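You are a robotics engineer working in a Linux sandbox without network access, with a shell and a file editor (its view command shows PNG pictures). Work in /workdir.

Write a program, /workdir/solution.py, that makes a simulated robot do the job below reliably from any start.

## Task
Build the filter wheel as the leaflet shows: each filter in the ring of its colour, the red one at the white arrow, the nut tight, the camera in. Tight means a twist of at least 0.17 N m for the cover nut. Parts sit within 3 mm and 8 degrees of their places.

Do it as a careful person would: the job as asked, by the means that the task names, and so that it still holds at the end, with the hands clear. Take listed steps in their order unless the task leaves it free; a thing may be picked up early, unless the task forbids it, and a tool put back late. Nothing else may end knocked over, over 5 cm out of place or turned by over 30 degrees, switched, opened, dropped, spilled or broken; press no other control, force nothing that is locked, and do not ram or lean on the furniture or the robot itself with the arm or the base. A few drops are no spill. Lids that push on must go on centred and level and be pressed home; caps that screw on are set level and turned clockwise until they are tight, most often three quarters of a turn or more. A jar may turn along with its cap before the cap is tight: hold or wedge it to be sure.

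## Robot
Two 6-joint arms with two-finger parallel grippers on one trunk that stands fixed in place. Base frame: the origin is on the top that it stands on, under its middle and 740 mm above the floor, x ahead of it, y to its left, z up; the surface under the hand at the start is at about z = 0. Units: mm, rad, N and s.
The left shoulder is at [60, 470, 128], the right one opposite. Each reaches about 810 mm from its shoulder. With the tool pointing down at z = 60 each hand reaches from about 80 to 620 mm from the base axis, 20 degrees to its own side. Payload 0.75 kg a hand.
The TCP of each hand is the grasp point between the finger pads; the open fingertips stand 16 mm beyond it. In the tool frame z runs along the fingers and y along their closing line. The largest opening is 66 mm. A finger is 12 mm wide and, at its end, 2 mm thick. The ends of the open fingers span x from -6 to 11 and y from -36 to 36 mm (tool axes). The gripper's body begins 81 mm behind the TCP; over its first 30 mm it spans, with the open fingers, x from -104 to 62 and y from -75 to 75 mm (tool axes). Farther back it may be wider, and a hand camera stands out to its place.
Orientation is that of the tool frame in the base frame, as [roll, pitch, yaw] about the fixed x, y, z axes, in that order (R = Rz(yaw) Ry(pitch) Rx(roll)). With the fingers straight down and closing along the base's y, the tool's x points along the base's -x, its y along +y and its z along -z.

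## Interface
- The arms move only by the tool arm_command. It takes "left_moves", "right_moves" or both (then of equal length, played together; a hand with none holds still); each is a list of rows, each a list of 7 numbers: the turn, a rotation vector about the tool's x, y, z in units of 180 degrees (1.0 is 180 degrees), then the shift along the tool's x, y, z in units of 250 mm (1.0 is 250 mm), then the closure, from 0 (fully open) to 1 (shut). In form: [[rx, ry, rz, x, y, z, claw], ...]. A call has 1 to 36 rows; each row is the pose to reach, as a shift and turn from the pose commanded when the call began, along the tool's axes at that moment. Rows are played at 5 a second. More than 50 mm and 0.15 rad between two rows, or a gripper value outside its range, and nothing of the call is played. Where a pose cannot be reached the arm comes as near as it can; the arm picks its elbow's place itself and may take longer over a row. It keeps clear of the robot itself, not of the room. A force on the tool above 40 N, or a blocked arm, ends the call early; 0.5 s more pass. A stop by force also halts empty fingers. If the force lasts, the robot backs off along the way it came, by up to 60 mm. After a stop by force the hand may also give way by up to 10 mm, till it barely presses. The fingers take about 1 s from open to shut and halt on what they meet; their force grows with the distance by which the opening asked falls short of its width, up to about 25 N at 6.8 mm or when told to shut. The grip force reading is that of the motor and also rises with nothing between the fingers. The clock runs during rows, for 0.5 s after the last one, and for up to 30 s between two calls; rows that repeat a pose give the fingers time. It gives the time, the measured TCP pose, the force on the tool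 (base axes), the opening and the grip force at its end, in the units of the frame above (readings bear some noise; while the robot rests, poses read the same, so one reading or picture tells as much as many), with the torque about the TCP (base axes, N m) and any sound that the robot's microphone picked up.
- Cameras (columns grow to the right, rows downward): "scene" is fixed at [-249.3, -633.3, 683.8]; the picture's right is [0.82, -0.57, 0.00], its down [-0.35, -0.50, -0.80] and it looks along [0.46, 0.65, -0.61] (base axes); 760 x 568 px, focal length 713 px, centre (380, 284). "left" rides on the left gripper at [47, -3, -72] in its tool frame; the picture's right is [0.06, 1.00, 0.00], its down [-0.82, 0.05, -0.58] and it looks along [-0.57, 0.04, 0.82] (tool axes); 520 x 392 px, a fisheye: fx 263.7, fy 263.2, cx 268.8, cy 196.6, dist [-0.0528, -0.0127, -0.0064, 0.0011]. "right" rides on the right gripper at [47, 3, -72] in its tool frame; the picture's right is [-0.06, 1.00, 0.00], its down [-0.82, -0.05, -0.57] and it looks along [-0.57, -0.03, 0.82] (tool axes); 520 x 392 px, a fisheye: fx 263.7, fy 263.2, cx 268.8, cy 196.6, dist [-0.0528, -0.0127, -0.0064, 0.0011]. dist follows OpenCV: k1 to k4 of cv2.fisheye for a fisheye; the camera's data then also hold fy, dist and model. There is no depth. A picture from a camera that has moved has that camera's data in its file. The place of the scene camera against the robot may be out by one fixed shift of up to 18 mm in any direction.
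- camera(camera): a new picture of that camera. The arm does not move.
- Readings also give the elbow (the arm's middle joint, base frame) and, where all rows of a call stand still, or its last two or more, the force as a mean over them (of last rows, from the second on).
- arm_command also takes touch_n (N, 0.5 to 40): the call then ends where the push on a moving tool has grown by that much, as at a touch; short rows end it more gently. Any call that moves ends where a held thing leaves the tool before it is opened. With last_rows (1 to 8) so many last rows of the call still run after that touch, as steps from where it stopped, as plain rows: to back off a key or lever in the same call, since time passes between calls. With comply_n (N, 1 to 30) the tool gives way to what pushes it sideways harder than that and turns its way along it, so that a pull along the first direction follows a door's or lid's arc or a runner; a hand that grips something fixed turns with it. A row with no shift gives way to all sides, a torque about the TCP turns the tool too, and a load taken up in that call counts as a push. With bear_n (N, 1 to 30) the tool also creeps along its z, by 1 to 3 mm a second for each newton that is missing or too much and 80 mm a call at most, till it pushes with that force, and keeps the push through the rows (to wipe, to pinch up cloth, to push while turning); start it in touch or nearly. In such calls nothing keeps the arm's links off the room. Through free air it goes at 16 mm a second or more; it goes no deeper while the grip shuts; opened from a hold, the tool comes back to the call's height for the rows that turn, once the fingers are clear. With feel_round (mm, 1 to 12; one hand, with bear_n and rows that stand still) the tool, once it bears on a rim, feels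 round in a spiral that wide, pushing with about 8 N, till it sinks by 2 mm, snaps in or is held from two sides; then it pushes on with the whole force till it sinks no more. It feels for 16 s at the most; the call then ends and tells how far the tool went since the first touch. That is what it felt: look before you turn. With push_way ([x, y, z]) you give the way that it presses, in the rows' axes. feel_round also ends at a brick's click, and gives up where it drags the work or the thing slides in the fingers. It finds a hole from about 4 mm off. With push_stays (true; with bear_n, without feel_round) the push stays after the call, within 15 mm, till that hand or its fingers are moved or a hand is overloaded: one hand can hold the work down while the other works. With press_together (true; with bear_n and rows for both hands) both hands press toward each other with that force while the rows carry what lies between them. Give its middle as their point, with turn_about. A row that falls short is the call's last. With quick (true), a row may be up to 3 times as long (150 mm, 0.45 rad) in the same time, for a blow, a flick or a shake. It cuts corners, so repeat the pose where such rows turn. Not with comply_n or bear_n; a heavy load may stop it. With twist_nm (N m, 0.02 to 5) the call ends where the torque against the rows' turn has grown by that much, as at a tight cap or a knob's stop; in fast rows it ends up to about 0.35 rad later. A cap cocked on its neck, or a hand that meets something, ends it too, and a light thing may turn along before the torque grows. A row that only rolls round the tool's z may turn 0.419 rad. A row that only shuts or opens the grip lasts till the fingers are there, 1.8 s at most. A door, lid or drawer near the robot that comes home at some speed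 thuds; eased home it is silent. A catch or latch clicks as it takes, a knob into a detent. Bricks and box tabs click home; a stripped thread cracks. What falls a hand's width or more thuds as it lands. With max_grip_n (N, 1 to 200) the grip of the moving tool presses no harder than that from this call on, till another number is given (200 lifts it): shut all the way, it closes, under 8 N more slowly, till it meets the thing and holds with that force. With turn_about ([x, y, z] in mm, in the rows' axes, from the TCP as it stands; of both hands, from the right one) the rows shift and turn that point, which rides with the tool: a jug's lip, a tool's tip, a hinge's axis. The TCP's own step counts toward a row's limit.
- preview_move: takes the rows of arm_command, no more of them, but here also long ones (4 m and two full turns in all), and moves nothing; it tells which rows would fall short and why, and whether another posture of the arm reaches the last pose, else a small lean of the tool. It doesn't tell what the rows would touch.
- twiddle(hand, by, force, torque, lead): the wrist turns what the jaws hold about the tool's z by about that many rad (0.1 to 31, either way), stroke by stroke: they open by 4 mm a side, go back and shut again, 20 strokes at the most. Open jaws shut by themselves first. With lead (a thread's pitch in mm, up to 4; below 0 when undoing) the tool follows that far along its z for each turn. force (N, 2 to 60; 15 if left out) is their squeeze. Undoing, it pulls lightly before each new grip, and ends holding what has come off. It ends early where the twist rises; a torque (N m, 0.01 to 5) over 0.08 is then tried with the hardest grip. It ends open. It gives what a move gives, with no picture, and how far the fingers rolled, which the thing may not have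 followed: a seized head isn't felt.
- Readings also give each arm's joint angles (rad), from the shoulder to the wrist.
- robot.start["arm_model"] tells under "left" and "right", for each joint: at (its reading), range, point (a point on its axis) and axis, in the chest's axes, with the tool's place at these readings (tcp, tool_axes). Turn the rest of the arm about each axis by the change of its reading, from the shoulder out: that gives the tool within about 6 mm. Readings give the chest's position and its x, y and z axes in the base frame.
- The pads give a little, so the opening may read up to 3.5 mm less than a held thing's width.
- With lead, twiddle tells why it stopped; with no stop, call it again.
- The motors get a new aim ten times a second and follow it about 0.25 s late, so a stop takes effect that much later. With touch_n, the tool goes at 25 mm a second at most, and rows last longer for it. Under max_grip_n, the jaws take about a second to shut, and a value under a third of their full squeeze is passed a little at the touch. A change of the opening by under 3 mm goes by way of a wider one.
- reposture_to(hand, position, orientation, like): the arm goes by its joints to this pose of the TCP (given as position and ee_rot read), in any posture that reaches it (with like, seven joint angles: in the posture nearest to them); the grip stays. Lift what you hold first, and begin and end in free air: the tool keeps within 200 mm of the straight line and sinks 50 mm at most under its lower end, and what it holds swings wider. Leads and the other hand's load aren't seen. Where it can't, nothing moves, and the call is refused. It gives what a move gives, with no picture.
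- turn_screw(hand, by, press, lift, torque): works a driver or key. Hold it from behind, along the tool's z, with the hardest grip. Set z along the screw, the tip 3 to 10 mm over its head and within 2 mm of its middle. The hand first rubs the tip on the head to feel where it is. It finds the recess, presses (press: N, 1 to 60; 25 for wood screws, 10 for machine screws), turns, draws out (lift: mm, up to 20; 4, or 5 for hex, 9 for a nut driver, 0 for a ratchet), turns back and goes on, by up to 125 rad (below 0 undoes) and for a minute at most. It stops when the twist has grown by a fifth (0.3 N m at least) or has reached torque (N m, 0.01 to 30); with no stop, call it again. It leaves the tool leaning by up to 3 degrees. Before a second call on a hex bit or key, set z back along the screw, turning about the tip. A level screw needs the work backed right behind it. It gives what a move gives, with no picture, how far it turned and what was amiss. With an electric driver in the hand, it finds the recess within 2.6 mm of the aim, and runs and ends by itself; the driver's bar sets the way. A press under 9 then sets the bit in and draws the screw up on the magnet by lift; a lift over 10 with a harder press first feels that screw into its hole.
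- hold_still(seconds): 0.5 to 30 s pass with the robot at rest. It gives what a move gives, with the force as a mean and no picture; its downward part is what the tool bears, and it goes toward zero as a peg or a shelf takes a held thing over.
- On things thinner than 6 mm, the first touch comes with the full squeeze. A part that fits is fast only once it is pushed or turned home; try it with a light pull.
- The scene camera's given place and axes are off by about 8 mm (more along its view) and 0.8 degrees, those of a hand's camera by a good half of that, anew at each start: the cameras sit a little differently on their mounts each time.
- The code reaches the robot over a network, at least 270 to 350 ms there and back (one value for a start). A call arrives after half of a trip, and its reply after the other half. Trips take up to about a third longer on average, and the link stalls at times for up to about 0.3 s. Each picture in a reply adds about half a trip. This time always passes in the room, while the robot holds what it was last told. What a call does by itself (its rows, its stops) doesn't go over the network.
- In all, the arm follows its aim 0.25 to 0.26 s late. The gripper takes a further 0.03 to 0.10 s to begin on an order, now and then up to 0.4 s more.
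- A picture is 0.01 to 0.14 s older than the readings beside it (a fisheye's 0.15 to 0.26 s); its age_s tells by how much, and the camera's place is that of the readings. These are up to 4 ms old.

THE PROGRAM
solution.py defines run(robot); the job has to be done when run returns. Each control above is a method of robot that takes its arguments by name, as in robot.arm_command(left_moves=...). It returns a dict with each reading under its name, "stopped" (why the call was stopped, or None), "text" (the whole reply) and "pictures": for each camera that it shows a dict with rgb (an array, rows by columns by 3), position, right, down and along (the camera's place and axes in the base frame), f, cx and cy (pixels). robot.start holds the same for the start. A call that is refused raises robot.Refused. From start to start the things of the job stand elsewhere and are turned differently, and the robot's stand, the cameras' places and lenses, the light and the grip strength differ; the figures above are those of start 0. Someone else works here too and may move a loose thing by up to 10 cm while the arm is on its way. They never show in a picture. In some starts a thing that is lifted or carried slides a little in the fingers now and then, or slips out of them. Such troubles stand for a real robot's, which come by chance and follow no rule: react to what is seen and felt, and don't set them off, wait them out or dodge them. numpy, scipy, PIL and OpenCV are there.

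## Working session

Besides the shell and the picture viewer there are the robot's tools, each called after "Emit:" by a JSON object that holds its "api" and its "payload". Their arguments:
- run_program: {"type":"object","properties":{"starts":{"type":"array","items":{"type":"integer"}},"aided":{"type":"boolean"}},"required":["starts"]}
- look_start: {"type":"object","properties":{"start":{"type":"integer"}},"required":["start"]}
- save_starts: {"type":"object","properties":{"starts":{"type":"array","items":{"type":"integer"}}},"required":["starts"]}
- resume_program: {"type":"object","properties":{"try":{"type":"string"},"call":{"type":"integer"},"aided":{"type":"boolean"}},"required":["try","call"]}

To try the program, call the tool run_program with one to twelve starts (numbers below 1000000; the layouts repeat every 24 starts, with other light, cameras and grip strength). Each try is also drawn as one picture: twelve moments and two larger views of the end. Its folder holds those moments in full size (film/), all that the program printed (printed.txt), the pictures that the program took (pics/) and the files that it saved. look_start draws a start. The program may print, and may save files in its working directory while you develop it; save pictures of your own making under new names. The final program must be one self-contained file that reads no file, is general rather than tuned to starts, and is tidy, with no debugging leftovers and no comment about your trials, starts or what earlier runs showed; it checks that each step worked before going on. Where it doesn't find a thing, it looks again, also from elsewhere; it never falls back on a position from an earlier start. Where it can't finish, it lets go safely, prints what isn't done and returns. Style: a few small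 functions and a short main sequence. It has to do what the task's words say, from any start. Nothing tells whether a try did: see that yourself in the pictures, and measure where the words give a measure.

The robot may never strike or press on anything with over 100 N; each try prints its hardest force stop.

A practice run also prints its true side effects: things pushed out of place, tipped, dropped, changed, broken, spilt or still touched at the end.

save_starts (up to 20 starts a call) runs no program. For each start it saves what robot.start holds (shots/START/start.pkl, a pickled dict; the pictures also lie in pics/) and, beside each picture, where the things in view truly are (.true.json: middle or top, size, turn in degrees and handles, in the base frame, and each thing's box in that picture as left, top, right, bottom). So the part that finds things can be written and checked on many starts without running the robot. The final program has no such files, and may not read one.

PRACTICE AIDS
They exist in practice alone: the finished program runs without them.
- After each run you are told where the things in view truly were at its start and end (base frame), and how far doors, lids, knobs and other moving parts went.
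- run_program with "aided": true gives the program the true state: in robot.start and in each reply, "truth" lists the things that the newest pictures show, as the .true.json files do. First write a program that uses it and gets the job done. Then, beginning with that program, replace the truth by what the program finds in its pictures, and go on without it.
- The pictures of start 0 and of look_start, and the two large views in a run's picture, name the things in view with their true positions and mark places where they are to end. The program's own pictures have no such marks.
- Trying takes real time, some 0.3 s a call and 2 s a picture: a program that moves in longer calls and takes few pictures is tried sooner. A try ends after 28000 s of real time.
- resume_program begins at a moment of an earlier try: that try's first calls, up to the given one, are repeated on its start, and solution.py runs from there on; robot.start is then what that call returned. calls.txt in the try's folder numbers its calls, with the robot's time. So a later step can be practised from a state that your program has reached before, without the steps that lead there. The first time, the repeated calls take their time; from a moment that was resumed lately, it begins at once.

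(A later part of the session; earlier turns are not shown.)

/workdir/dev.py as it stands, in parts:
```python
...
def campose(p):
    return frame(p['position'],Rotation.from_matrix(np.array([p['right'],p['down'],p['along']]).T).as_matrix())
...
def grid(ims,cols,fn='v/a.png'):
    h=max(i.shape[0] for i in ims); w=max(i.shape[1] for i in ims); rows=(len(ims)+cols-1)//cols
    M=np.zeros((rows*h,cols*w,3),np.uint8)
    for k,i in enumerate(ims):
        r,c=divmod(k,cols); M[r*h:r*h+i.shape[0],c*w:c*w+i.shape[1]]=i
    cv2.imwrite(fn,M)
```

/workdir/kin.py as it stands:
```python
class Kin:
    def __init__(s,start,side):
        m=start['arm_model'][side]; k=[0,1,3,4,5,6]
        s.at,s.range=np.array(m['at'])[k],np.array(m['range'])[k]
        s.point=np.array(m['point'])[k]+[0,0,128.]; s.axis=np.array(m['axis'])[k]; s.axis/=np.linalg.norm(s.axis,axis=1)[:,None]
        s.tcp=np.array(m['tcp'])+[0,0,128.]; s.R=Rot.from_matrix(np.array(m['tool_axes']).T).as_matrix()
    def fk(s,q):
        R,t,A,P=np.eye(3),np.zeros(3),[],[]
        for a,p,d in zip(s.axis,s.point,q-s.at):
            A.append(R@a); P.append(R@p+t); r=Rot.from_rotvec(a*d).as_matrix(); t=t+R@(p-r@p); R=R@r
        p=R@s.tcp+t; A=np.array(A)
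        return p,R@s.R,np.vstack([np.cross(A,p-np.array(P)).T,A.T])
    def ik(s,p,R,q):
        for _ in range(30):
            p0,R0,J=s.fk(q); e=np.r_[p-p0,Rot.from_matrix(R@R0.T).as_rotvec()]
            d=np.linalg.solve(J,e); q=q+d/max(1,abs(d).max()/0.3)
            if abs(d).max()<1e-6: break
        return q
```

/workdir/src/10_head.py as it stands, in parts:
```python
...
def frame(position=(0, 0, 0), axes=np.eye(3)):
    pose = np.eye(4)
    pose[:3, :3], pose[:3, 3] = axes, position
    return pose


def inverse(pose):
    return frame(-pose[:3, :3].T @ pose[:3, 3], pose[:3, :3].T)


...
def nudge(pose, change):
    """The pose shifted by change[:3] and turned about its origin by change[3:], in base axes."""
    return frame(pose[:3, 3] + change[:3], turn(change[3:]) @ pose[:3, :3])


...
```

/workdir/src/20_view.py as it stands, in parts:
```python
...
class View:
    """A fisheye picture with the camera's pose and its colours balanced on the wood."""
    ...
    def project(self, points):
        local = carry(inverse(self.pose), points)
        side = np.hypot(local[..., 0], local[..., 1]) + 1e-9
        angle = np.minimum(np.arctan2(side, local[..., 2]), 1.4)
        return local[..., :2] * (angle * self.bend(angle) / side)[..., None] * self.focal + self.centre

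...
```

View /workdir/start0/pics/000_scene.png

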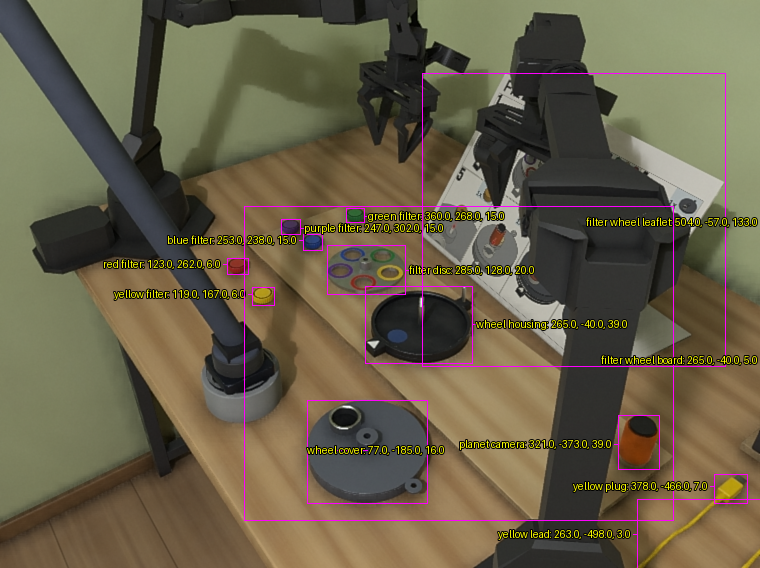

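```bash
cd /workdir && ls v runs runs/005_start15 runs/005_start15/pics | head -120; cat shots/0/pics/000_scene.true.json | head -80; cat exp3.py; cat dv.py mont.py
```

```text
runs:
002_start1
004_start15
005_start15
006_start10
006_start19
006_start2
007_start10
007_start19
007_start2

runs/005_start15:
calls.txt
film
film.png
log.pkl
pics
printed.txt
solution.py

runs/005_start15/pics:
000_left.json
000_left.png
000_right.json
000_right.png
000_scene.json
000_scene.png
003_left.json
003_left.png
006_left.json
006_left.png
008_left.json
008_left.png
011_left.json
011_left.png
013_left.json
013_left.png
016_left.json
016_left.png
018_left.json
018_left.png
020_left.json
020_left.png
025_left.json
025_left.png
027_left.json
027_left.png
029_left.json
029_left.png
032_left.json
032_left.png
035_left.json
035_left.png
037_left.json
037_left.png
042_right.json
042_right.png
045_right.json
045_right.png
047_right.json
047_right.png
050_right.json
050_right.png
052_right.json
052_right.png
055_right.json
055_right.png
057_right.json
057_right.png
060_right.json
060_right.png
062_right.json
062_right.png
065_right.json
065_right.png
067_right.json
067_right.png
070_right.json
070_right.png
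072_scene.json
072_scene.png

v:
a.png
b.png
c.png
c10.png
c19.png
c2.png
d.png
{"time_s": 0.0, "things": [{"name": "filter disc", "centre": [285.0, 128.0, 20.0], "size": [126.0, 125.0, 21.0], "yaw": -40.0, "tilt": 0, "foot_top_z": [9.0, 30.0], "box": [327, 245, 405, 294]}, {"name": "red filter", "centre": [123.0, 262.0, 6.0], "size": [32.0, 32.0, 12.0], "yaw": 177.0, "tilt": 0, "foot_top_z": [0.0, 13.0], "box": [227, 258, 248, 274]}, {"name": "yellow filter", "centre": [119.0, 167.0, 6.0], "size": [32.0, 32.0, 12.0], "yaw": 88.0, "tilt": 0, "foot_top_z": [0.0, 13.0], "box": [252, 287, 274, 305]}, {"name": "green filter", "centre": [360.0, 268.0, 15.0], "size": [32.0, 32.0, 12.0], "yaw": -133.0, "tilt": 0, "foot_top_z": [9.0, 22.0], "box": [346, 208, 364, 222]}, {"name": "blue filter", "centre": [253.0, 238.0, 15.0], "size": [32.0, 32.0, 12.0], "yaw": -90.0, "tilt": 0, "foot_top_z": [9.0, 22.0], "box": [303, 234, 322, 250]}, {"name": "purple filter", "centre": [247.0, 302.0, 15.0], "size": [32.0, 32.0, 12.0], "yaw": -180.0, "tilt": 0, "foot_top_z": [9.0, 22.0], "box": [281, 219, 300, 234]}, {"name": "wheel cover", "centre": [77.0, -185.0, 16.0], "size": [144.0, 163.0, 31.0], "yaw": -175.0, "tilt": 0, "foot_top_z": [0.0, 31.0], "box": [307, 400, 427, 503]}, {"name": "planet camera", "centre": [321.0, -373.0, 39.0], "size": [37.0, 37.0, 60.0], "yaw": 65.0, "tilt": 0, "foot_top_z": [9.0, 69.0], "box": [618, 415, 659, 469]}, {"name": "cover nut", "centre": [209.0, -367.0, 17.0], "size": [25.0, 25.0, 15.0], "yaw": -139.0, "tilt": 0, "foot_top_z": [9.0, 24.0]}, {"name": "filter wheel leaflet", "centre": [504.0, -57.0, 133.0], "size": [420.0, 193.0, 265.0], "yaw": -95.0, "tilt": 0, "foot_top_z": [0.0, 265.0], "box": [422, 73, 725, 366]}, {"name": "wheel housing", "centre": [265.0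, -40.0, 39.0], "size": [144.0, 181.0, 59.0], "yaw": -90.0, "tilt": 0, "foot_top_z": [9.0, 68.0], "box": [365, 286, 472, 363]}, {"name": "filter wheel board", "centre": [265.0, -40.0, 5.0], "size": [720.0, 200.0, 9.0], "yaw": -90.0, "tilt": 0, "foot_top_z": [0.0, 9.0], "box": [244, 206, 673, 520]}, {"name": "yellow plug", "centre": [378.0, -466.0, 7.0], "size": [16.0, 14.0, 51.0], "yaw": -90.0, "tilt": 90, "foot_top_z": [0.0, 14.0], "box": [714, 474, 747, 503]}, {"name": "yellow lead", "centre": [263.0, -498.0, 3.0], "corners": [[194.0, -476.0, 2.0], [190.0, -517.0, 2.0], [354.0, -530.0, 7.0], [354.0, -466.0, 7.0]], "top_z": 7.0, "box": [637, 499, 760, 568]}]}def run(robot):
    L,R=Arm(robot,'left'),Arm(robot,'right')
    T={t['name']:np.array(t['centre']) for t in robot.start['truth']}
    rng=np.random.default_rng(1); M=[]
    def go(A,p,Rm,**k):
        r=A.go(p,Rm,**k); M.append((A.side,A.cp,A.cR,{k:v for k,v in r.items() if k not in('pictures','truth')})); return r
    def tour(A,c,sh,n):
        az=np.arctan2(c[1]-sh[1],c[0]-sh[0])
        for i in range(n):
            while 1:
                a=az+rng.uniform(-2.2,2.2); z=rng.uniform(65,170); back=rng.uniform(-10,z*0.9)
                p=np.r_[c[:2],z]-rz(a)@[back,rng.uniform(-25,25),0]
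                Rm=rz(a)@ry(rng.uniform(-0.3,0.3))@rx(rng.uniform(-.15,.15))@DOWN
                w=p-200*Rm[:,2]; d=np.linalg.norm(w-sh)
                if d<580 and p[0]<340 and np.hypot(*(w-sh)[:2])>170 and p[0]>150: break
            go(A,p,Rm,hold=2); r=A.shot(); r['read']=A.r
    go(R,[250,-420,260],DOWN)
    tour(L,T['filter disc'],np.array([60,470,128]),24)
    # fine moves
    p0=np.r_[T['wheel housing'][:2],110]; R0=rz(-1.0)@DOWN
    go(L,p0+[0,100,40],R0); go(L,p0,R0)
    for ax in range(3):
        for d in [2,4,6,8,10,8,6,4,2,0,-2,-4,-6,-8,-4,0]: go(L,p0+np.eye(3)[ax]*d,R0,hold=0)
    go(L,[260,200,200],DOWN);go(L,[250,420,260],DOWN)
    tour(R,T['wheel cover'],np.array([60,-470,128]),24)
    pickle.dump((robot.start,LOG,M),open('log.pkl','wb'))
import numpy as np, cv2, pickle, json
from scipy.spatial.transform import Rotation as Rot
from scipy.optimize import least_squares
from scipy.ndimage import map_coordinates
np.set_printoptions(suppress=True,precision=2,linewidth=170)
def rz(a): return Rot.from_euler('z',a).as_matrix()
def rv(v): return Rot.from_rotvec(v).as_matrix()
def pose(p):
    M=np.array([p['right'],p['down'],p['along']]).T
    u,_,v=np.linalg.svd(M); return u@v, np.array(p['position'],float)
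def proj(p,X,Rt=None):
    R,t=Rt or pose(p); c=(X-t)@R
    if 'dist' not in p: return c[...,:2]/c[...,2:]*p['f']+[p['cx'],p['cy']]
    r=np.hypot(c[...,0],c[...,1])+1e-9; th=np.arctan2(r,c[...,2]); k=p['dist']
    d=th*(1+k[0]*th**2+k[1]*th**4+k[2]*th**6+k[3]*th**8)
    return c[...,:2]*(d/r)[...,None]*[p['f'],p['fy']]+[p['cx'],p['cy']]
def ray(p,uv,Rt=None):
    R,t=Rt or pose(p)
    q=(np.array(uv,float)-[p['cx'],p['cy']])/[p['f'],p.get('fy',p['f'])]
    d=np.hypot(q[...,0],q[...,1])+1e-9; th=d.copy(); k=p['dist']
    for _ in range(20): th=d/(1+k[0]*th**2+k[1]*th**4+k[2]*th**6+k[3]*th**8)
    return np.concatenate([q*(np.sin(th)/d)[...,None],np.cos(th)[...,None]],-1)@R.T
def plane(p,uv,z,Rt=None):
    R,t=Rt or pose(p); d=ray(p,uv,(R,t)); return t+d*((z-t[2])/d[...,2:])
def circ(c,r,n=60,a0=0,a1=2*np.pi):
    a=np.linspace(a0,a1,n,endpoint=False); return np.array(c)+r*np.stack([np.cos(a),np.sin(a),0*a],1), np.stack([np.cos(a),np.sin(a),0*a],1)
def ortho(p,c,half,res,Rt=None):
    g=np.arange(-half,half,res); X=np.stack(np.broadcast_arrays(c[0]-g[:,None],c[1]-g[None,:],c[2]+0*g[:,None]),-1)
    uv=proj(p,X,Rt).astype(np.float32)
    return cv2.remap(p['rgb'],uv[...,0],uv[...,1],cv2.INTER_CUBIC)
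def edges(img,uv,nrm,w):
    s=np.arange(-w-1,w+1.01,0.5); P=uv[:,None]+s[None,:,None]*nrm[:,None]
    v=np.stack([map_coordinates(img[...,c],[P[...,1],P[...,0]],order=1) for c in range(3)],-1)
    g=np.linalg.norm(v[:,3:]-v[:,:-3],axis=-1); sc=(s[3:]+s[:-3])/2
    i=np.argmax((g*np.exp(-(sc/w)**2*0.7))[:,1:-1],1)+1; k=np.arange(len(uv))
    a,b,c=g[k,i-1],g[k,i],g[k,i+1]
    off=sc[i]+0.5*np.clip(0.5*(a-c)/(a-2*b+c-1e-6),-1,1)
    return uv+off[:,None]*nrm,b
def show(p,pts,fn=None,sc=3,box=None):
    im=cv2.resize(p['rgb'][...,::-1],None,fx=sc,fy=sc,interpolation=cv2.INTER_CUBIC)
    for u in np.reshape(pts,(-1,2)):
        cv2.circle(im,(int((u[0]+.5)*sc*16),int((u[1]+.5)*sc*16)),14,(255,0,255),-1,cv2.LINE_AA,4)
    if box: im=im[box[1]*sc:box[3]*sc,box[0]*sc:box[2]*sc]
    im=im[::-1,::-1]
    if fn: cv2.imwrite(fn,im)
    return im
def grid(ims,cols,fn):
    h=max(i.shape[0] for i in ims); w=max(i.shape[1] for i in ims); rows=(len(ims)+cols-1)//cols
    M=np.zeros((rows*h,cols*w,3),np.uint8)
    for k,i in enumerate(ims):
        r,c=divmod(k,cols); M[r*h:r*h+i.shape[0],c*w:c*w+i.shape[1]]=i
    cv2.imwrite(fn,M)
import itertools
def boxpose(p,truth,cam,verbose=False):
    items=[]
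    for t in truth:
        if 'size' not in t or t.get('tilt',0)!=0: continue
        b=t.get('box'); 
        if isinstance(b,dict): b=b.get(cam)
        if b is None: continue
        C=np.array(list(itertools.product([-.5,.5],repeat=3)))*t['size']@rz(np.radians(t['yaw'])).T+t['centre']
        if 'foot_top_z' in t and t['name'] not in('filter wheel leaflet','filter wheel board'): items.append((C,np.array(b,float),t['name']))
    R,t0=pose(p)
    def res(x):
        Rt=(rv(x[:3])@R,t0+x[3:]); out=[]
        for C,b,_ in items:
            u=proj(p,C,Rt); out+=list(np.r_[u.min(0),u.max(0)]-b)
        return np.r_[out,x[:3]/0.1,x[3:]/10]
    s=least_squares(res,np.zeros(6),loss='soft_l1')
    if verbose:
        for it,r in zip(items,s.fun[:-6].reshape(-1,4)): print('   ',it[2],r)
    return s.x,np.median(abs(s.fun[:-6])),len(items)
import sys,cv2,numpy as np
out=sys.argv[1]; cols=int(sys.argv[2]); sc=float(sys.argv[3]); fs=sys.argv[4:]
ims=[cv2.imread(f) for f in fs]
ims=[cv2.resize(i,None,fx=sc,fy=sc,interpolation=cv2.INTER_AREA if sc<1 else cv2.INTER_CUBIC) for i in ims]
h=max(i.shape[0] for i in ims); w=max(i.shape[1] for i in ims)
rows=(len(ims)+cols-1)//cols
M=np.zeros((rows*h,cols*w,3),np.uint8)
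for k,i in enumerate(ims):
    r,c=divmod(k,cols); M[r*h:r*h+i.shape[0],c*w:c*w+i.shape[1]]=i
    cv2.putText(M,fs[k][-28:],(c*w+3,r*h+12),0,0.4,(0,255,255),1)
cv2.imwrite(out,M)
```

```bash
cd /workdir && python3 -c "
import cv2,glob,numpy as np
fs=sorted(glob.glob('runs/005_start15/pics/0*_left.png'))[1:]
ims=[cv2.imread(f)[::-1,::-1] for f in fs[:12]]
M=np.vstack([np.hstack(ims[i:i+3]) for i in range(0,12,3)])
cv2.imwrite('v/a.png',M)
fs=sorted(glob.glob('runs/005_start15/pics/0*_right.png'))[1:]
ims=[cv2.imread(f)[::-1,::-1] for f in fs[:12]]
M=np.vstack([np.hstack(ims[i:i+3]) for i in range(0,12,3)])
cv2.imwrite('v/b.png',M)
"; cat runs/005_start15/calls.txt | head -20; python3 -c "
import pickle
s=pickle.load(open('shots/0/start.pkl','rb'))
print(s['text']); print(s['arm_model']); print(s.keys()); print({k:v for k,v in s['pictures']['left'].items() if k!='rgb'})"
```

```text
1 2.5 s arm_command
2 4.6 s arm_command
3 5.0 s camera
4 7.0 s arm_command
5 7.4 s camera
6 9.7 s arm_command
7 10.0 s camera
8 13.0 s arm_command
9 13.3 s camera
10 16.2 s arm_command
11 16.6 s camera
12 19.2 s arm_command
13 19.6 s camera
14 21.4 s arm_command
15 21.8 s camera
16 24.1 s arm_command
17 24.5 s camera
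18 27.5 s arm_command
19 30.0 s arm_command
20 30.3 s camera
clock: 0.0
left_position: [332.5, 118.5, 217.9]
left_ee_rot: [3.126, -0.014, 3.136]
left_force: [0.2, 0.4, -0.2]
left_ft_torque: [-0.01, -0.01, 0.0]
left_opening: 65.9
left_grip_force: 0.1
left_joint angles: [0.911, 0.318, 0.0, 1.176, 0.002, 1.669, 0.906]
left_elbow: [152.1, 351.0, 394.9]
right_position: [316.9, -155.8, 252.9]
right_ee_rot: [-3.128, -0.012, -3.134]
right_force: [0.0, 0.3, 0.0]
right_ft_torque: [0.0, 0.01, -0.01]
right_opening: 65.9
right_grip_force: 0.0
right_joint angles: [0.885, 0.18, 0.0, 1.258, 0.002, 1.723, 0.878]
right_elbow: [131.0, -383.0, 413.0]
chest position: [0.0, -0.1, 127.9]
chest axes: [[1.0, 0.0004, 0.0], [-0.0004, 1.0, 0.0], [0.0, 0.0, 1.0]]
{'left': {'at': [0.91106, 0.31713, 0.0, 1.17705, 0.00122, 1.66888, 0.9053], 'range': [[-3.05433, 3.05433], [-1.81514, 1.22173], [0.0, 0.0], [0.03491, 3.10669], [-3.05433, 3.05433], [-1.8326, 2.19911], [-3.05433, 3.05433]], 'point': [[60.0, 470.0, -48.0], [60.0, 470.0, 0.0], [60.0, 470.0, 0.0], [152.0, 351.4, 266.5], [274.2, 193.8, 281.8], [335.3, 115.0, 289.5], [333.9, 116.7, 184.8]], 'axis': [[0.0, 0.0, -1.0], [0.7902, 0.6129, 0.0], [0.0, 0.0, 0.0], [0.7902, 0.6129, 0.0], [-0.6111, 0.7878, -0.0766], [0.7902, 0.6128, -0.0012], [0.0141, -0.0162, 0.9998]], 'slides': [False, False, False, False, False, False, False], 'tcp': [332.6, 118.3, 89.8], 'tool_axes': [[-0.9999, 0.005, 0.0134], [0.0052, 0.9999, 0.0161], [-0.0133, 0.0162, -0.9998]]}, 'right': {'at': [0.88453, 0.17925, 0.0, 1.25786, 0.00175, 1.72351, 0.87738], 'range': [[-3.05433, 3.05433], [-1.81514, 1.22173], [0.0, 0.0], [0.03491, 3.10669], [-3.05433, 3.05433], [-1.8326, 2.19911], [-3.05433, 3.05433]], 'point': [[60.0, -470.0, -48.0], [60.0, -470.0, 0.0], [60.0, -470.0, 0.0], [131.0, -383.3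, 284.6], [256.6, -230.0, 311.3], [319.4, -153.3, 324.6], [318.0, -154.7, 219.9]], 'axis': [[0.0, 0.0, 1.0], [-0.7736, 0.6336, 0.0], [0.0, 0.0, 0.0], [-0.7736, 0.6336, 0.0], [0.628, 0.7667, 0.1334], [-0.7738, 0.6335, 0.0017], [-0.0133, -0.0135, -0.9998]], 'slides': [False, False, False, False, False, False, False], 'tcp': [316.8, -156.0, 124.9], 'tool_axes': [[-0.9999, -0.0065, 0.0126], [-0.0067, 0.9999, -0.0134], [-0.0125, -0.0135, -0.9998]]}}
dict_keys(['stopped', 'text', 'clock', 'left_position', 'left_ee_rot', 'left_force', 'left_ft_torque', 'left_opening', 'left_grip_force', 'left_joint angles', 'left_elbow', 'right_position', 'right_ee_rot', 'right_force', 'right_ft_torque', 'right_opening', 'right_grip_force', 'right_joint angles', 'right_elbow', 'chest position', 'chest axes', 'pictures', 'arm_model'])
{'position': array([286.5, 114.1, 289.8]), 'right': array([-0.0561,  0.9982,  0.0168]), 'down': array([0.8239, 0.0368, 0.5655]), 'along': array([ 0.564 ,  0.0456, -0.8245]), 'f': 263.7, 'cx': 268.8, 'cy': 196.6, 'fy': 263.2, 'dist': array([-0.0528, -0.0127, -0.0064,  0.0011]), 'model': 'fisheye', 'age_s': 0.193}
```

View /workdir/v/a.png

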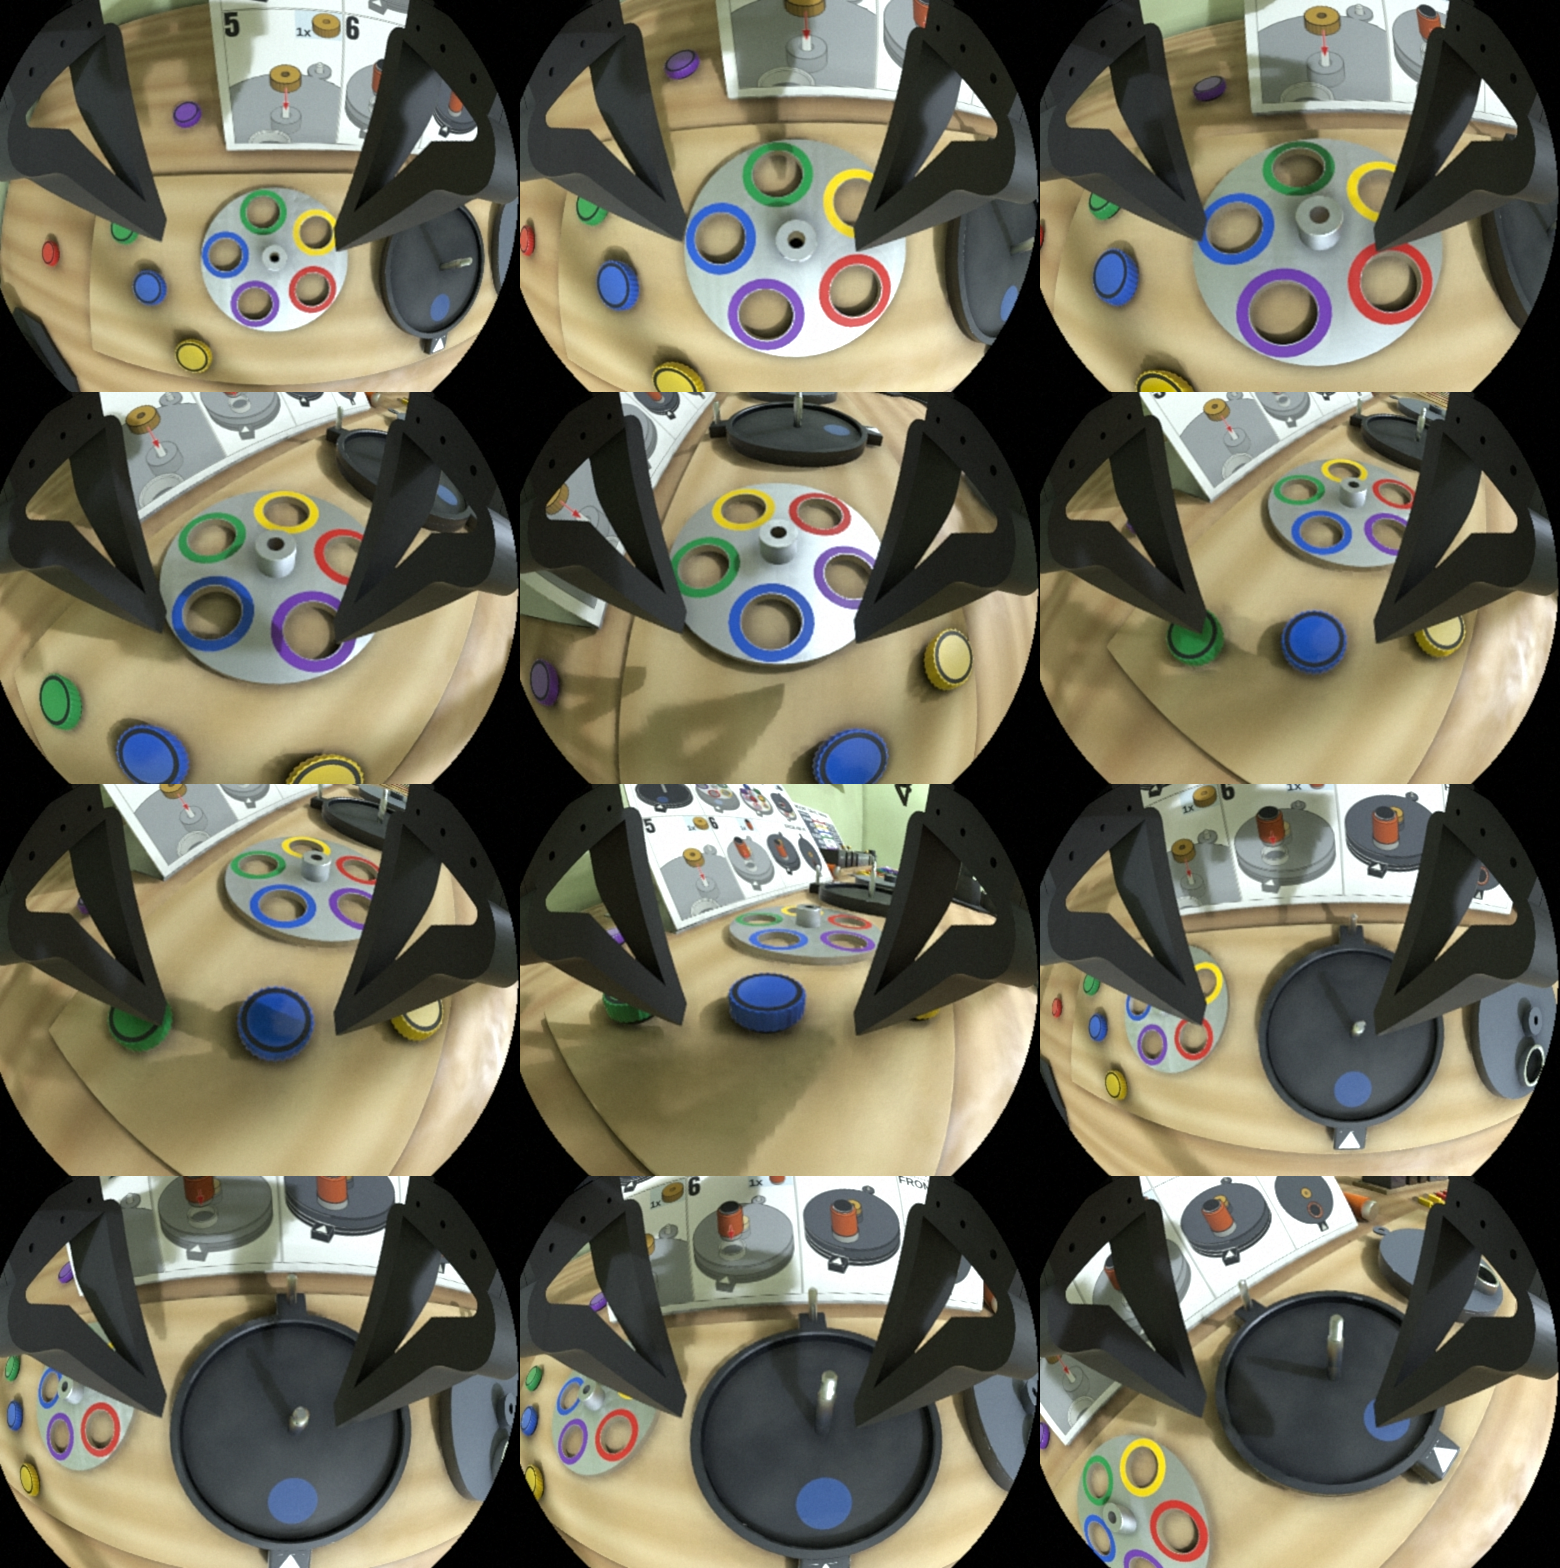

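View /workdir/v/b.png

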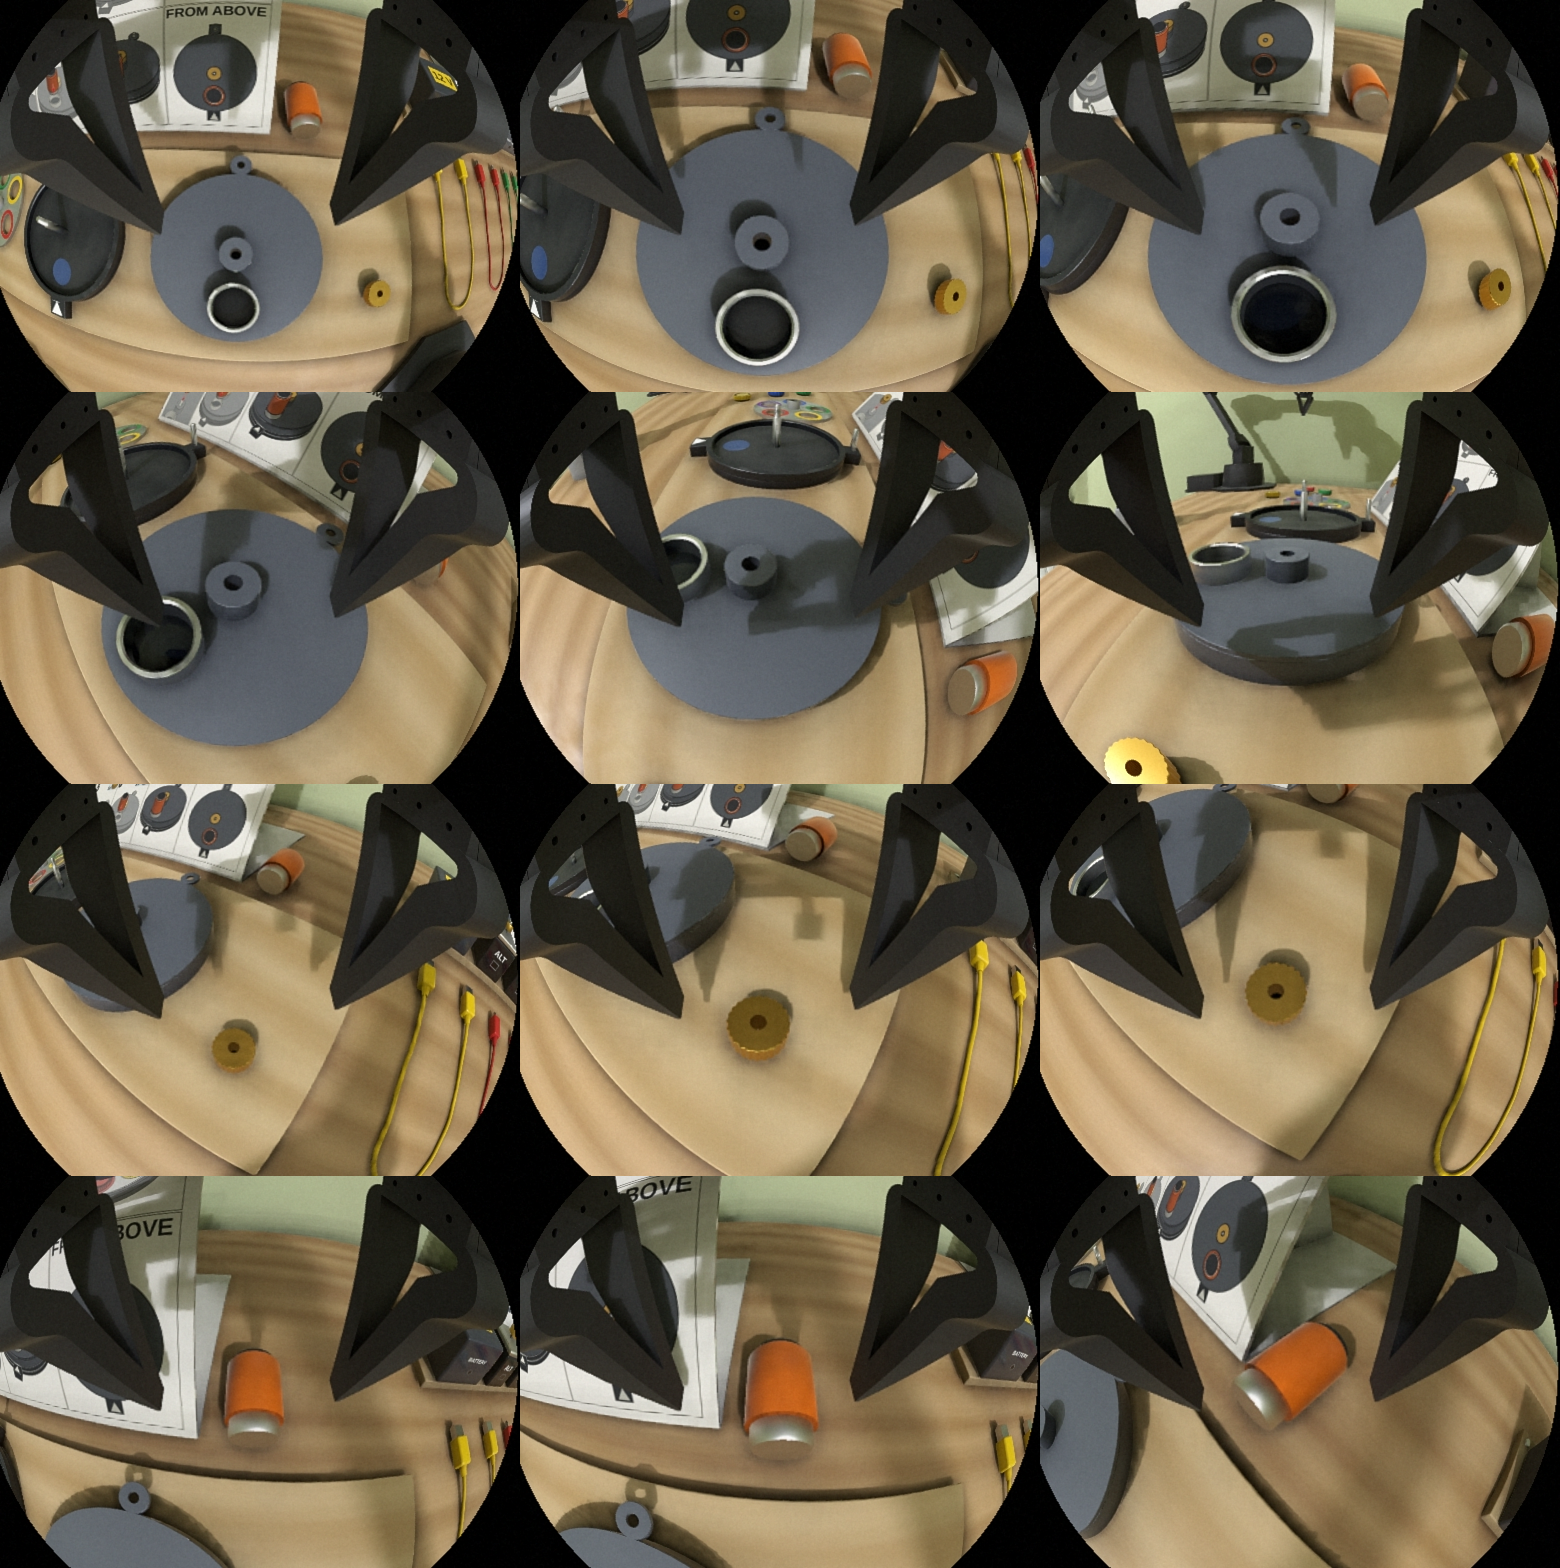

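```bash
cd /workdir && cat > h1.py <<'E'
from dev import *
Rot=Rotation; exec(open('kin.py').read())
for s in (2,10,19):
    st,LOG,M=pickle.load(open(f'runs/007_start{s}/log.pkl','rb'))
    for side in('left','right'):
        K=Kin(st,side); rows=[m for m in M if m[0]==side]
        A=[];
        for a,b in zip(rows,rows[1:]):
            if b[1]!='tour': continue
            p,R,J=K.fk(b[3]); w=p-130*R[:,2]; Jw=J[:3]+np.cross(J[3:].T,w-p).T
            A.append((Jw[2],np.sign(b[2]-a[2]),abs(b[2]-a[2])>0.04,b[2]-b[3]))
        g,d,ok,lag=map(np.array,zip(*A))
        out=''
        for j in range(6):
            k=ok[:,j]; B=np.c_[g[k,j]/100,d[k,j],np.ones(k.sum())*(j in(1,2))]
            x=np.linalg.lstsq(np.r_[B,0.1*np.eye(3)],np.r_[lag[k,j],0,0,0],rcond=None)[0]
            out+=' | %5.1f %4.1f %5.1f sd%3.1f'%(*(x*1e3),(B@x-lag[k,j]).std()*1e3)
        print(s,side[0],out)
    rows=[m for m in M if m[1]=='fine']
    if s==2:
        for m in rows: print(((m[2]-rows[0][2])*1e3).round()[0],((m[3]-rows[0][3])*1e3).round(1),m[4]['left_force'])
E
python3 h1.py
```

```text
2 l  |   0.0  6.2   0.0 sd1.9 |   2.7  9.8  -5.6 sd2.6 |  -3.3  7.3 -17.9 sd3.9 |  11.1  1.3   0.0 sd2.3 |  14.2 -1.0   0.0 sd2.6 |   0.2  5.8   0.0 sd3.7
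2 r  |   0.0  3.7   0.0 sd2.5 |   7.5  8.2  12.7 sd1.4 |   1.8  7.8  -4.1 sd2.0 |  17.7  1.7   0.0 sd1.9 |  21.6 -0.5   0.0 sd2.5 |  -0.0  6.8   0.0 sd2.8
0.0 [0. 0. 0. 0. 0. 0.] [-2.9, 7.4, -0.9]
2.0 [ 2.5  1.8 -1.7  1.9 -1.5  2.6] [-0.2, 1.0, 0.7]
4.0 [ 3.8  7.6 -2.4  5.8  2.9  5.8] [-2.0, 8.1, -1.4]
6.0 [ 6.5 12.2 -5.1  9.6  9.3  8.5] [-1.6, 6.9, -1.4]
8.0 [ 7.9 13.9 -6.4 10.3  6.9 10. ] [1.1, -2.1, 1.3]
10.0 [10.9 13.7 -6.1 11.1  9.6 15. ] [0.4, 0.5, 0.9]
12.0 [10.8 20.7 -5.4 16.3 21.4 15. ] [-2.0, 4.8, 0.3]
14.0 [13.8 21.6 -1.2 16.8 14.1 13.9] [0.9, -0.2, 0.9]
16.0 [17.  21.8 -1.3 15.8 19.3 17. ] [-0.2, -0.3, 0.4]
18.0 [21.4 23.1 -0.9 16.1 21.6 22.4] [-2.5, 4.1, 0.5]
16.0 [21.2 25.8 -4.5 20.7 29.7 21.4] [-3.0, 7.6, -2.2]
14.0 [21.3 28.  -8.5 22.1 18.  22.5] [1.2, -2.5, 2.1]
12.0 [ 21.5  27.6 -12.2  17.7  20.9  21.6] [1.5, -1.8, 0.5]
10.0 [ 21.6  27.2 -20.1  15.6  29.7  21.8] [-3.2, 7.9, -1.3]
8.0 [ 19.2  26.1 -17.   13.7  13.8  19.3] [1.3, -5.0, 0.5]
6.0 [ 19.3  27.1 -19.4   8.1  18.4  20.3] [-1.2, 1.5, -0.8]
4.0 [ 18.9  24.9 -22.3   9.2  19.1  19. ] [-2.6, 5.0, -1.0]
2.0 [ 15.7  26.9 -29.    8.4  21.   15.8] [-1.7, 2.2, -1.1]
0.0 [ 15.5  27.1 -27.5   3.6   5.9  14.5] [2.4, -7.0, 1.3]
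-2.0 [ 14.2  27.2 -29.1   4.1  15.5  12.1] [-2.0, 2.7, -2.2]
-4.0 [  9.7  25.8 -27.5   3.7   9.1   7.7] [-0.2, -0.6, -0.7]
-6.0 [  8.   26.7 -32.9   0.9   5.    4. ] [2.4, -8.6, 0.4]
-8.0 [  7.1  24.9 -30.5  -4.4   8.5   4. ] [-0.8, 1.1, -2.0]
-10.0 [  4.9  25.1 -32.   -6.5   5.   -0.2] [-0.3, -1.2, -2.4]
-12.0 [  1.8  18.2 -29.4  -7.1  -9.9  -5.1] [3.9, -9.4, 0.3]
-14.0 [ -1.3  17.6 -28.6  -9.2  -4.7  -8.3] [-1.2, 0.0, -1.8]
-16.0 [ -1.4  16.7 -31.6 -12.4  -7.3  -8.4] [0.9, -4.5, -0.7]
-18.0 [ -2.6  15.9 -32.5 -15.   -9.2  -9.5] [-0.9, -0.6, -2.1]
-20.0 [ -9.9  12.1 -38.1 -13.7 -15.3 -14.7] [2.4, -8.6, 0.2]
-22.0 [-10.5   7.3 -37.6 -17.2 -19.7 -15.2] [3.7, -9.2, 0.1]
-12.0 [-10.3   7.2 -35.5  -7.4  -6.  -15.2] [1.4, -0.9, 0.3]
-2.0 [ -3.4   6.3 -26.1   2.3   0.1  -6.2] [1.8, -2.0, 1.7]
10 l  |   0.0  3.7   0.0 sd1.7 |   5.1  9.1   5.8 sd2.1 |  -2.4  6.5 -17.4 sd2.6 |  -0.8  2.1   0.0 sd2.0 |  31.3  0.5   0.0 sd2.8 |  -0.0  6.6   0.0 sd3.0
10 r  |   0.0  4.3   0.0 sd2.0 |   7.1  9.6  12.3 sd1.7 |  -0.4  7.6 -10.6 sd2.3 |  11.6  1.8   0.0 sd1.8 |  14.5 -0.4   0.0 sd2.4 |  -0.2  6.3   0.0 sd3.4
19 l  |   0.0  4.1   0.0 sd1.7 |   5.8  9.0   7.3 sd2.4 |  -3.2  7.8 -17.9 sd3.6 |   5.0  1.3   0.0 sd1.8 |  22.9  1.5   0.0 sd3.4 |  -0.0  5.2   0.0 sd3.3
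19 r  |   0.0  6.1   0.0 sd1.5 |   3.9  9.1   0.6 sd2.1 |   7.4  7.9  11.7 sd3.0 |  18.9  1.8   0.0 sd2.4 |  12.0  1.7   0.0 sd3.4 |  -0.0  5.8   0.0 sd3.2
```

```bash
cd /workdir && cat > h2.py <<'E'
from dev import *
st,LOG,M=pickle.load(open(f'runs/007_start2/log.pkl','rb'))
ims=[]
for r in LOG[20:26]:
    p=r['pictures']['left']; print(r['read']['left_opening'])
    im=(255*(p['rgb'][...,::-1]/255.)**0.5).astype(np.uint8)
    ims.append(cv2.resize(im,None,fx=1.5,fy=1.5,interpolation=cv2.INTER_CUBIC))
grid(ims[:5],2)
E
python3 h2.py
```

```text
66.0
45.9
33.0
20.1
0.0
65.7
```

View /workdir/v/a.png

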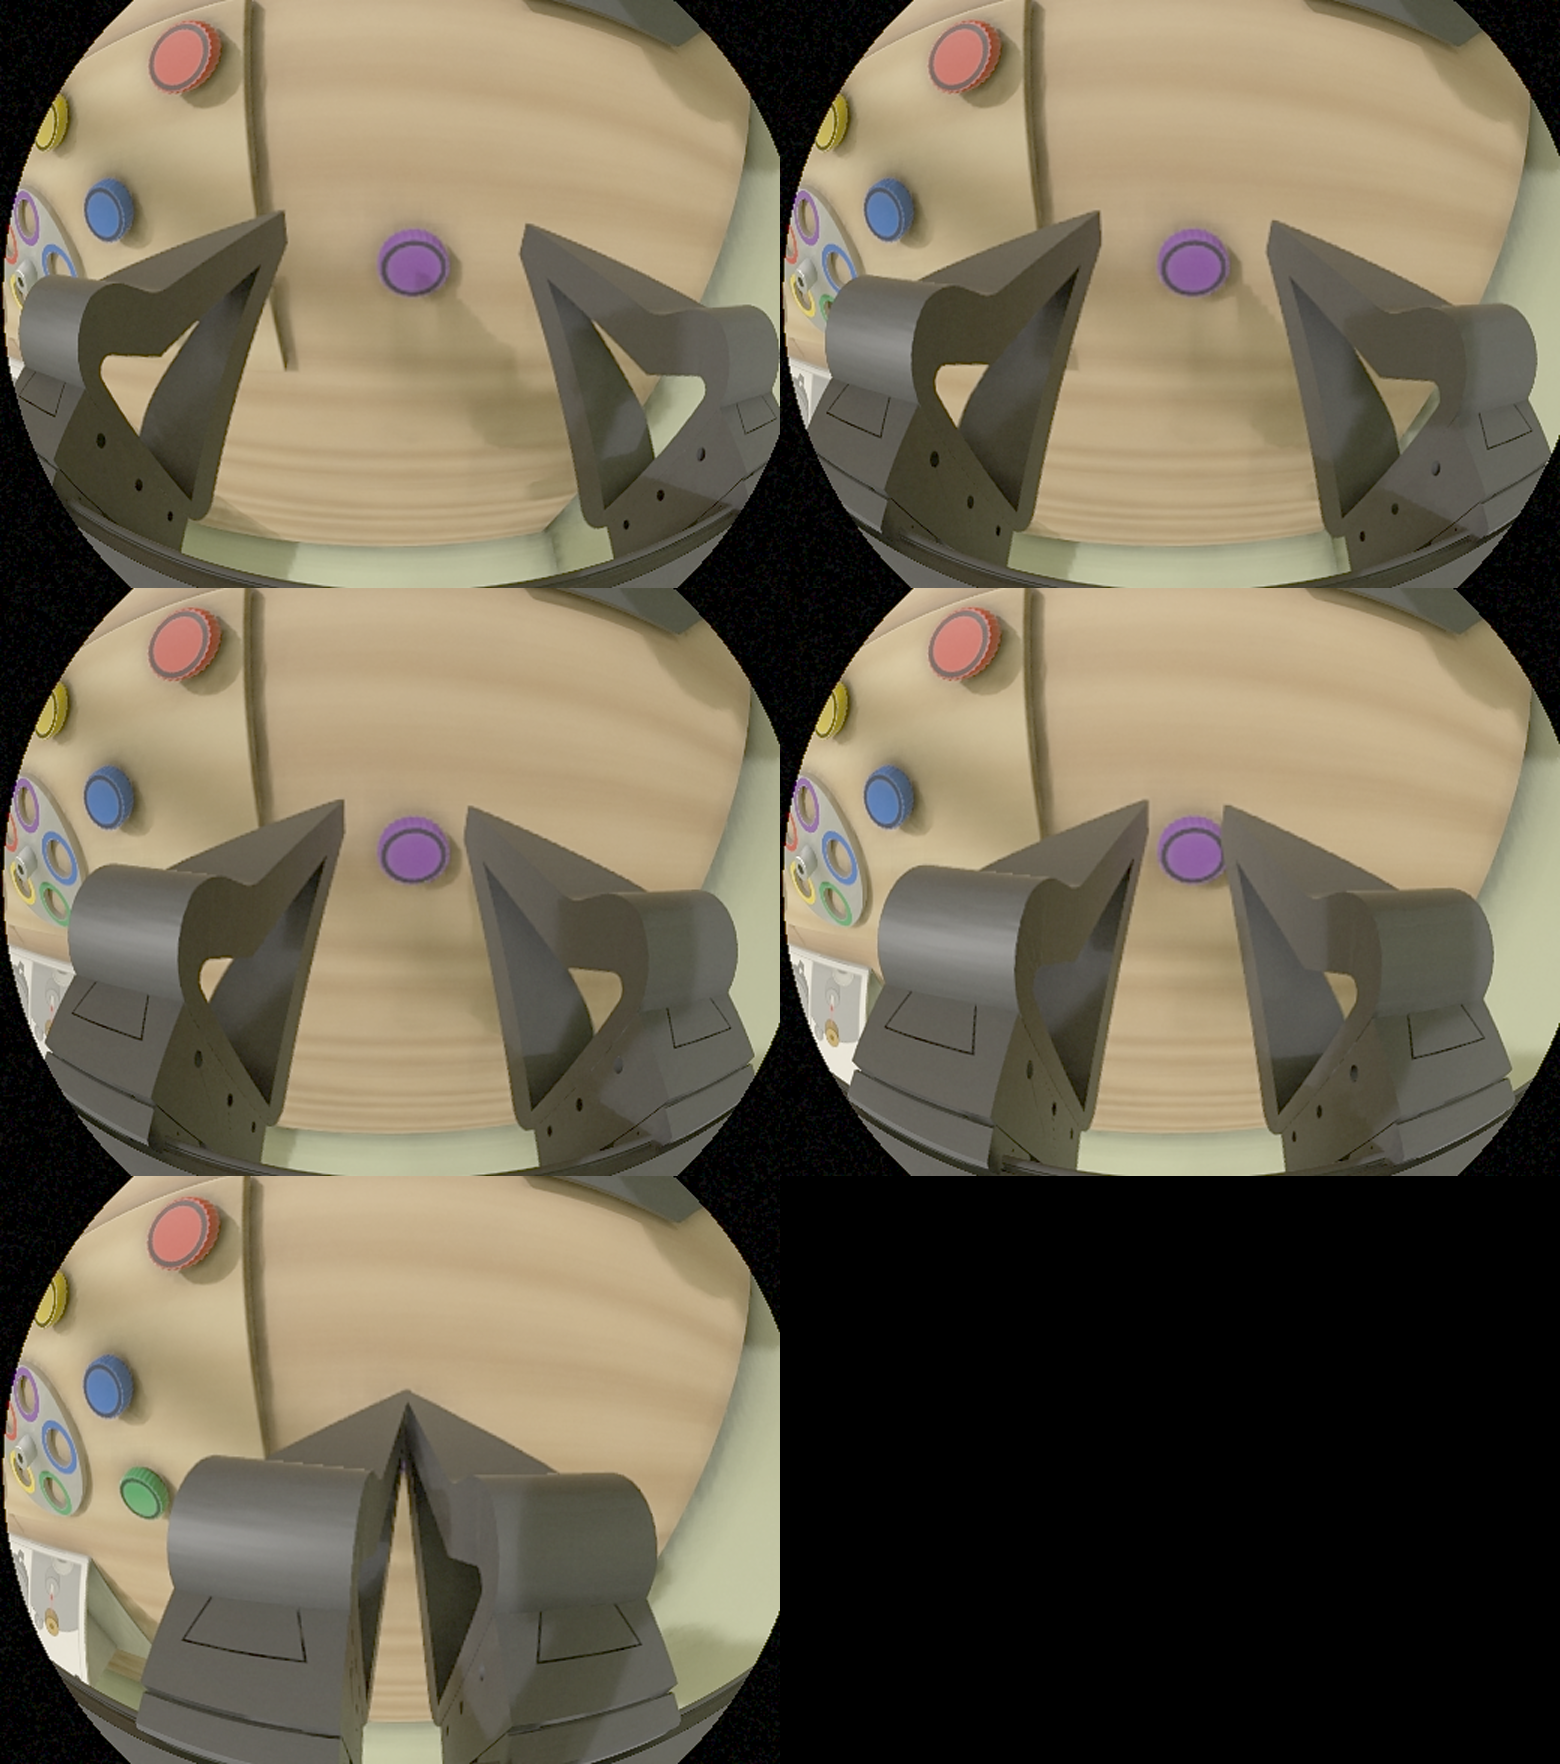

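```bash
cd /workdir && cat > h3.py <<'E'
from dev import *
from scipy.optimize import least_squares
def tool(r,side): return frame(r[side+'_position'],Rotation.from_euler('xyz',r[side+'_ee_rot']).as_matrix())
G=[]  # groups: list of (picture, opening), nominal mount
for s in (2,10,19):
    st,LOG,M=pickle.load(open(f'runs/007_start{s}/log.pkl','rb'))
    G.append(([(r['pictures']['left'],r['read']['left_opening']) for r in LOG[20:26] if r['read']['left_opening']>10],inverse(tool(LOG[20]['read'],'left'))@campose(LOG[20]['pictures']['left'])))
for s in range(24):
    st=pickle.load(open(f'shots/{s}/start.pkl','rb'))
    for side in('left','right'):
        G.append(([(st['pictures'][side],66)],inverse(tool(st,side))@campose(st['pictures'][side])))
print(np.array([g[1][:3,3] for g in G[3::2]]).mean(0),np.array([g[1][:3,3] for g in G[3::2]]).std(0),np.array([g[1][:3,3] for g in G[4::2]]).mean(0))
print(G[3][1],G[5][1])
v=View(G[0][0][0][0],G[0][1])
px={66:[[(285,211),(286,240),(210,510),(105,286)],[(526,224),(521,252),(584,520),(703,306)]],33:[[(344,212),(345,243),(281,527),(172,275)],[(468,218),(464,250),(515,532),(640,295)]]}
def res(x):
    P=x[:12].reshape(4,3); v.pose=nudge(G[0][1],np.r_[x[12:],0,0,0]); out=[]
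    for o in px:
        for sg,u in zip((-1,1),px[o]):
            out+=list((v.project((P+[0,o/2,0])*[1,sg,1])-(np.array(u)+.5)/1.5+.5).ravel())
    return np.r_[out,x[12:]/3]
r=least_squares(res,np.r_[-5,0,16,5,0,16,10,3,-40,-10,30,-30,0,0,0.]); print(r.x[:12].reshape(4,3),r.x[12:],r.fun)
pickle.dump(G,open('fing.pkl','wb'))
E
python3 h3.py
```

```text
[ 47.47  -2.71 -71.7 ] [0.42 0.55 0.19] [ 47.37   2.83 -72.07]
[[  0.06  -0.82  -0.58  46.98]
 [  1.     0.05   0.04  -3.55]
 [ -0.    -0.58   0.82 -71.31]
 [  0.     0.     0.     1.  ]] [[  0.06  -0.82  -0.57  47.55]
 [  1.     0.05   0.03  -2.37]
 [  0.    -0.58   0.82 -71.58]
 [  0.     0.     0.     1.  ]]
[[  5.62   0.21  25.16]
 [ -2.4   -0.23  22.64]
 [-27.9    6.77 -45.83]
 [ 17.46  20.53 -27.58]] [-0.   -1.21 -0.  ] [ 0.31 -0.13  0.56  0.55 -1.49  0.34 -0.34 -6.66  0.04 -0.1   0.23  0.66 -0.62  0.38 -0.93 -0.7   0.35 -0.12  0.14 -0.29 -0.19 -0.6   0.74  2.45  0.6   0.41  0.47 -0.81 -0.97
 -0.17  0.93  4.29 -0.   -0.4  -0.  ]
```

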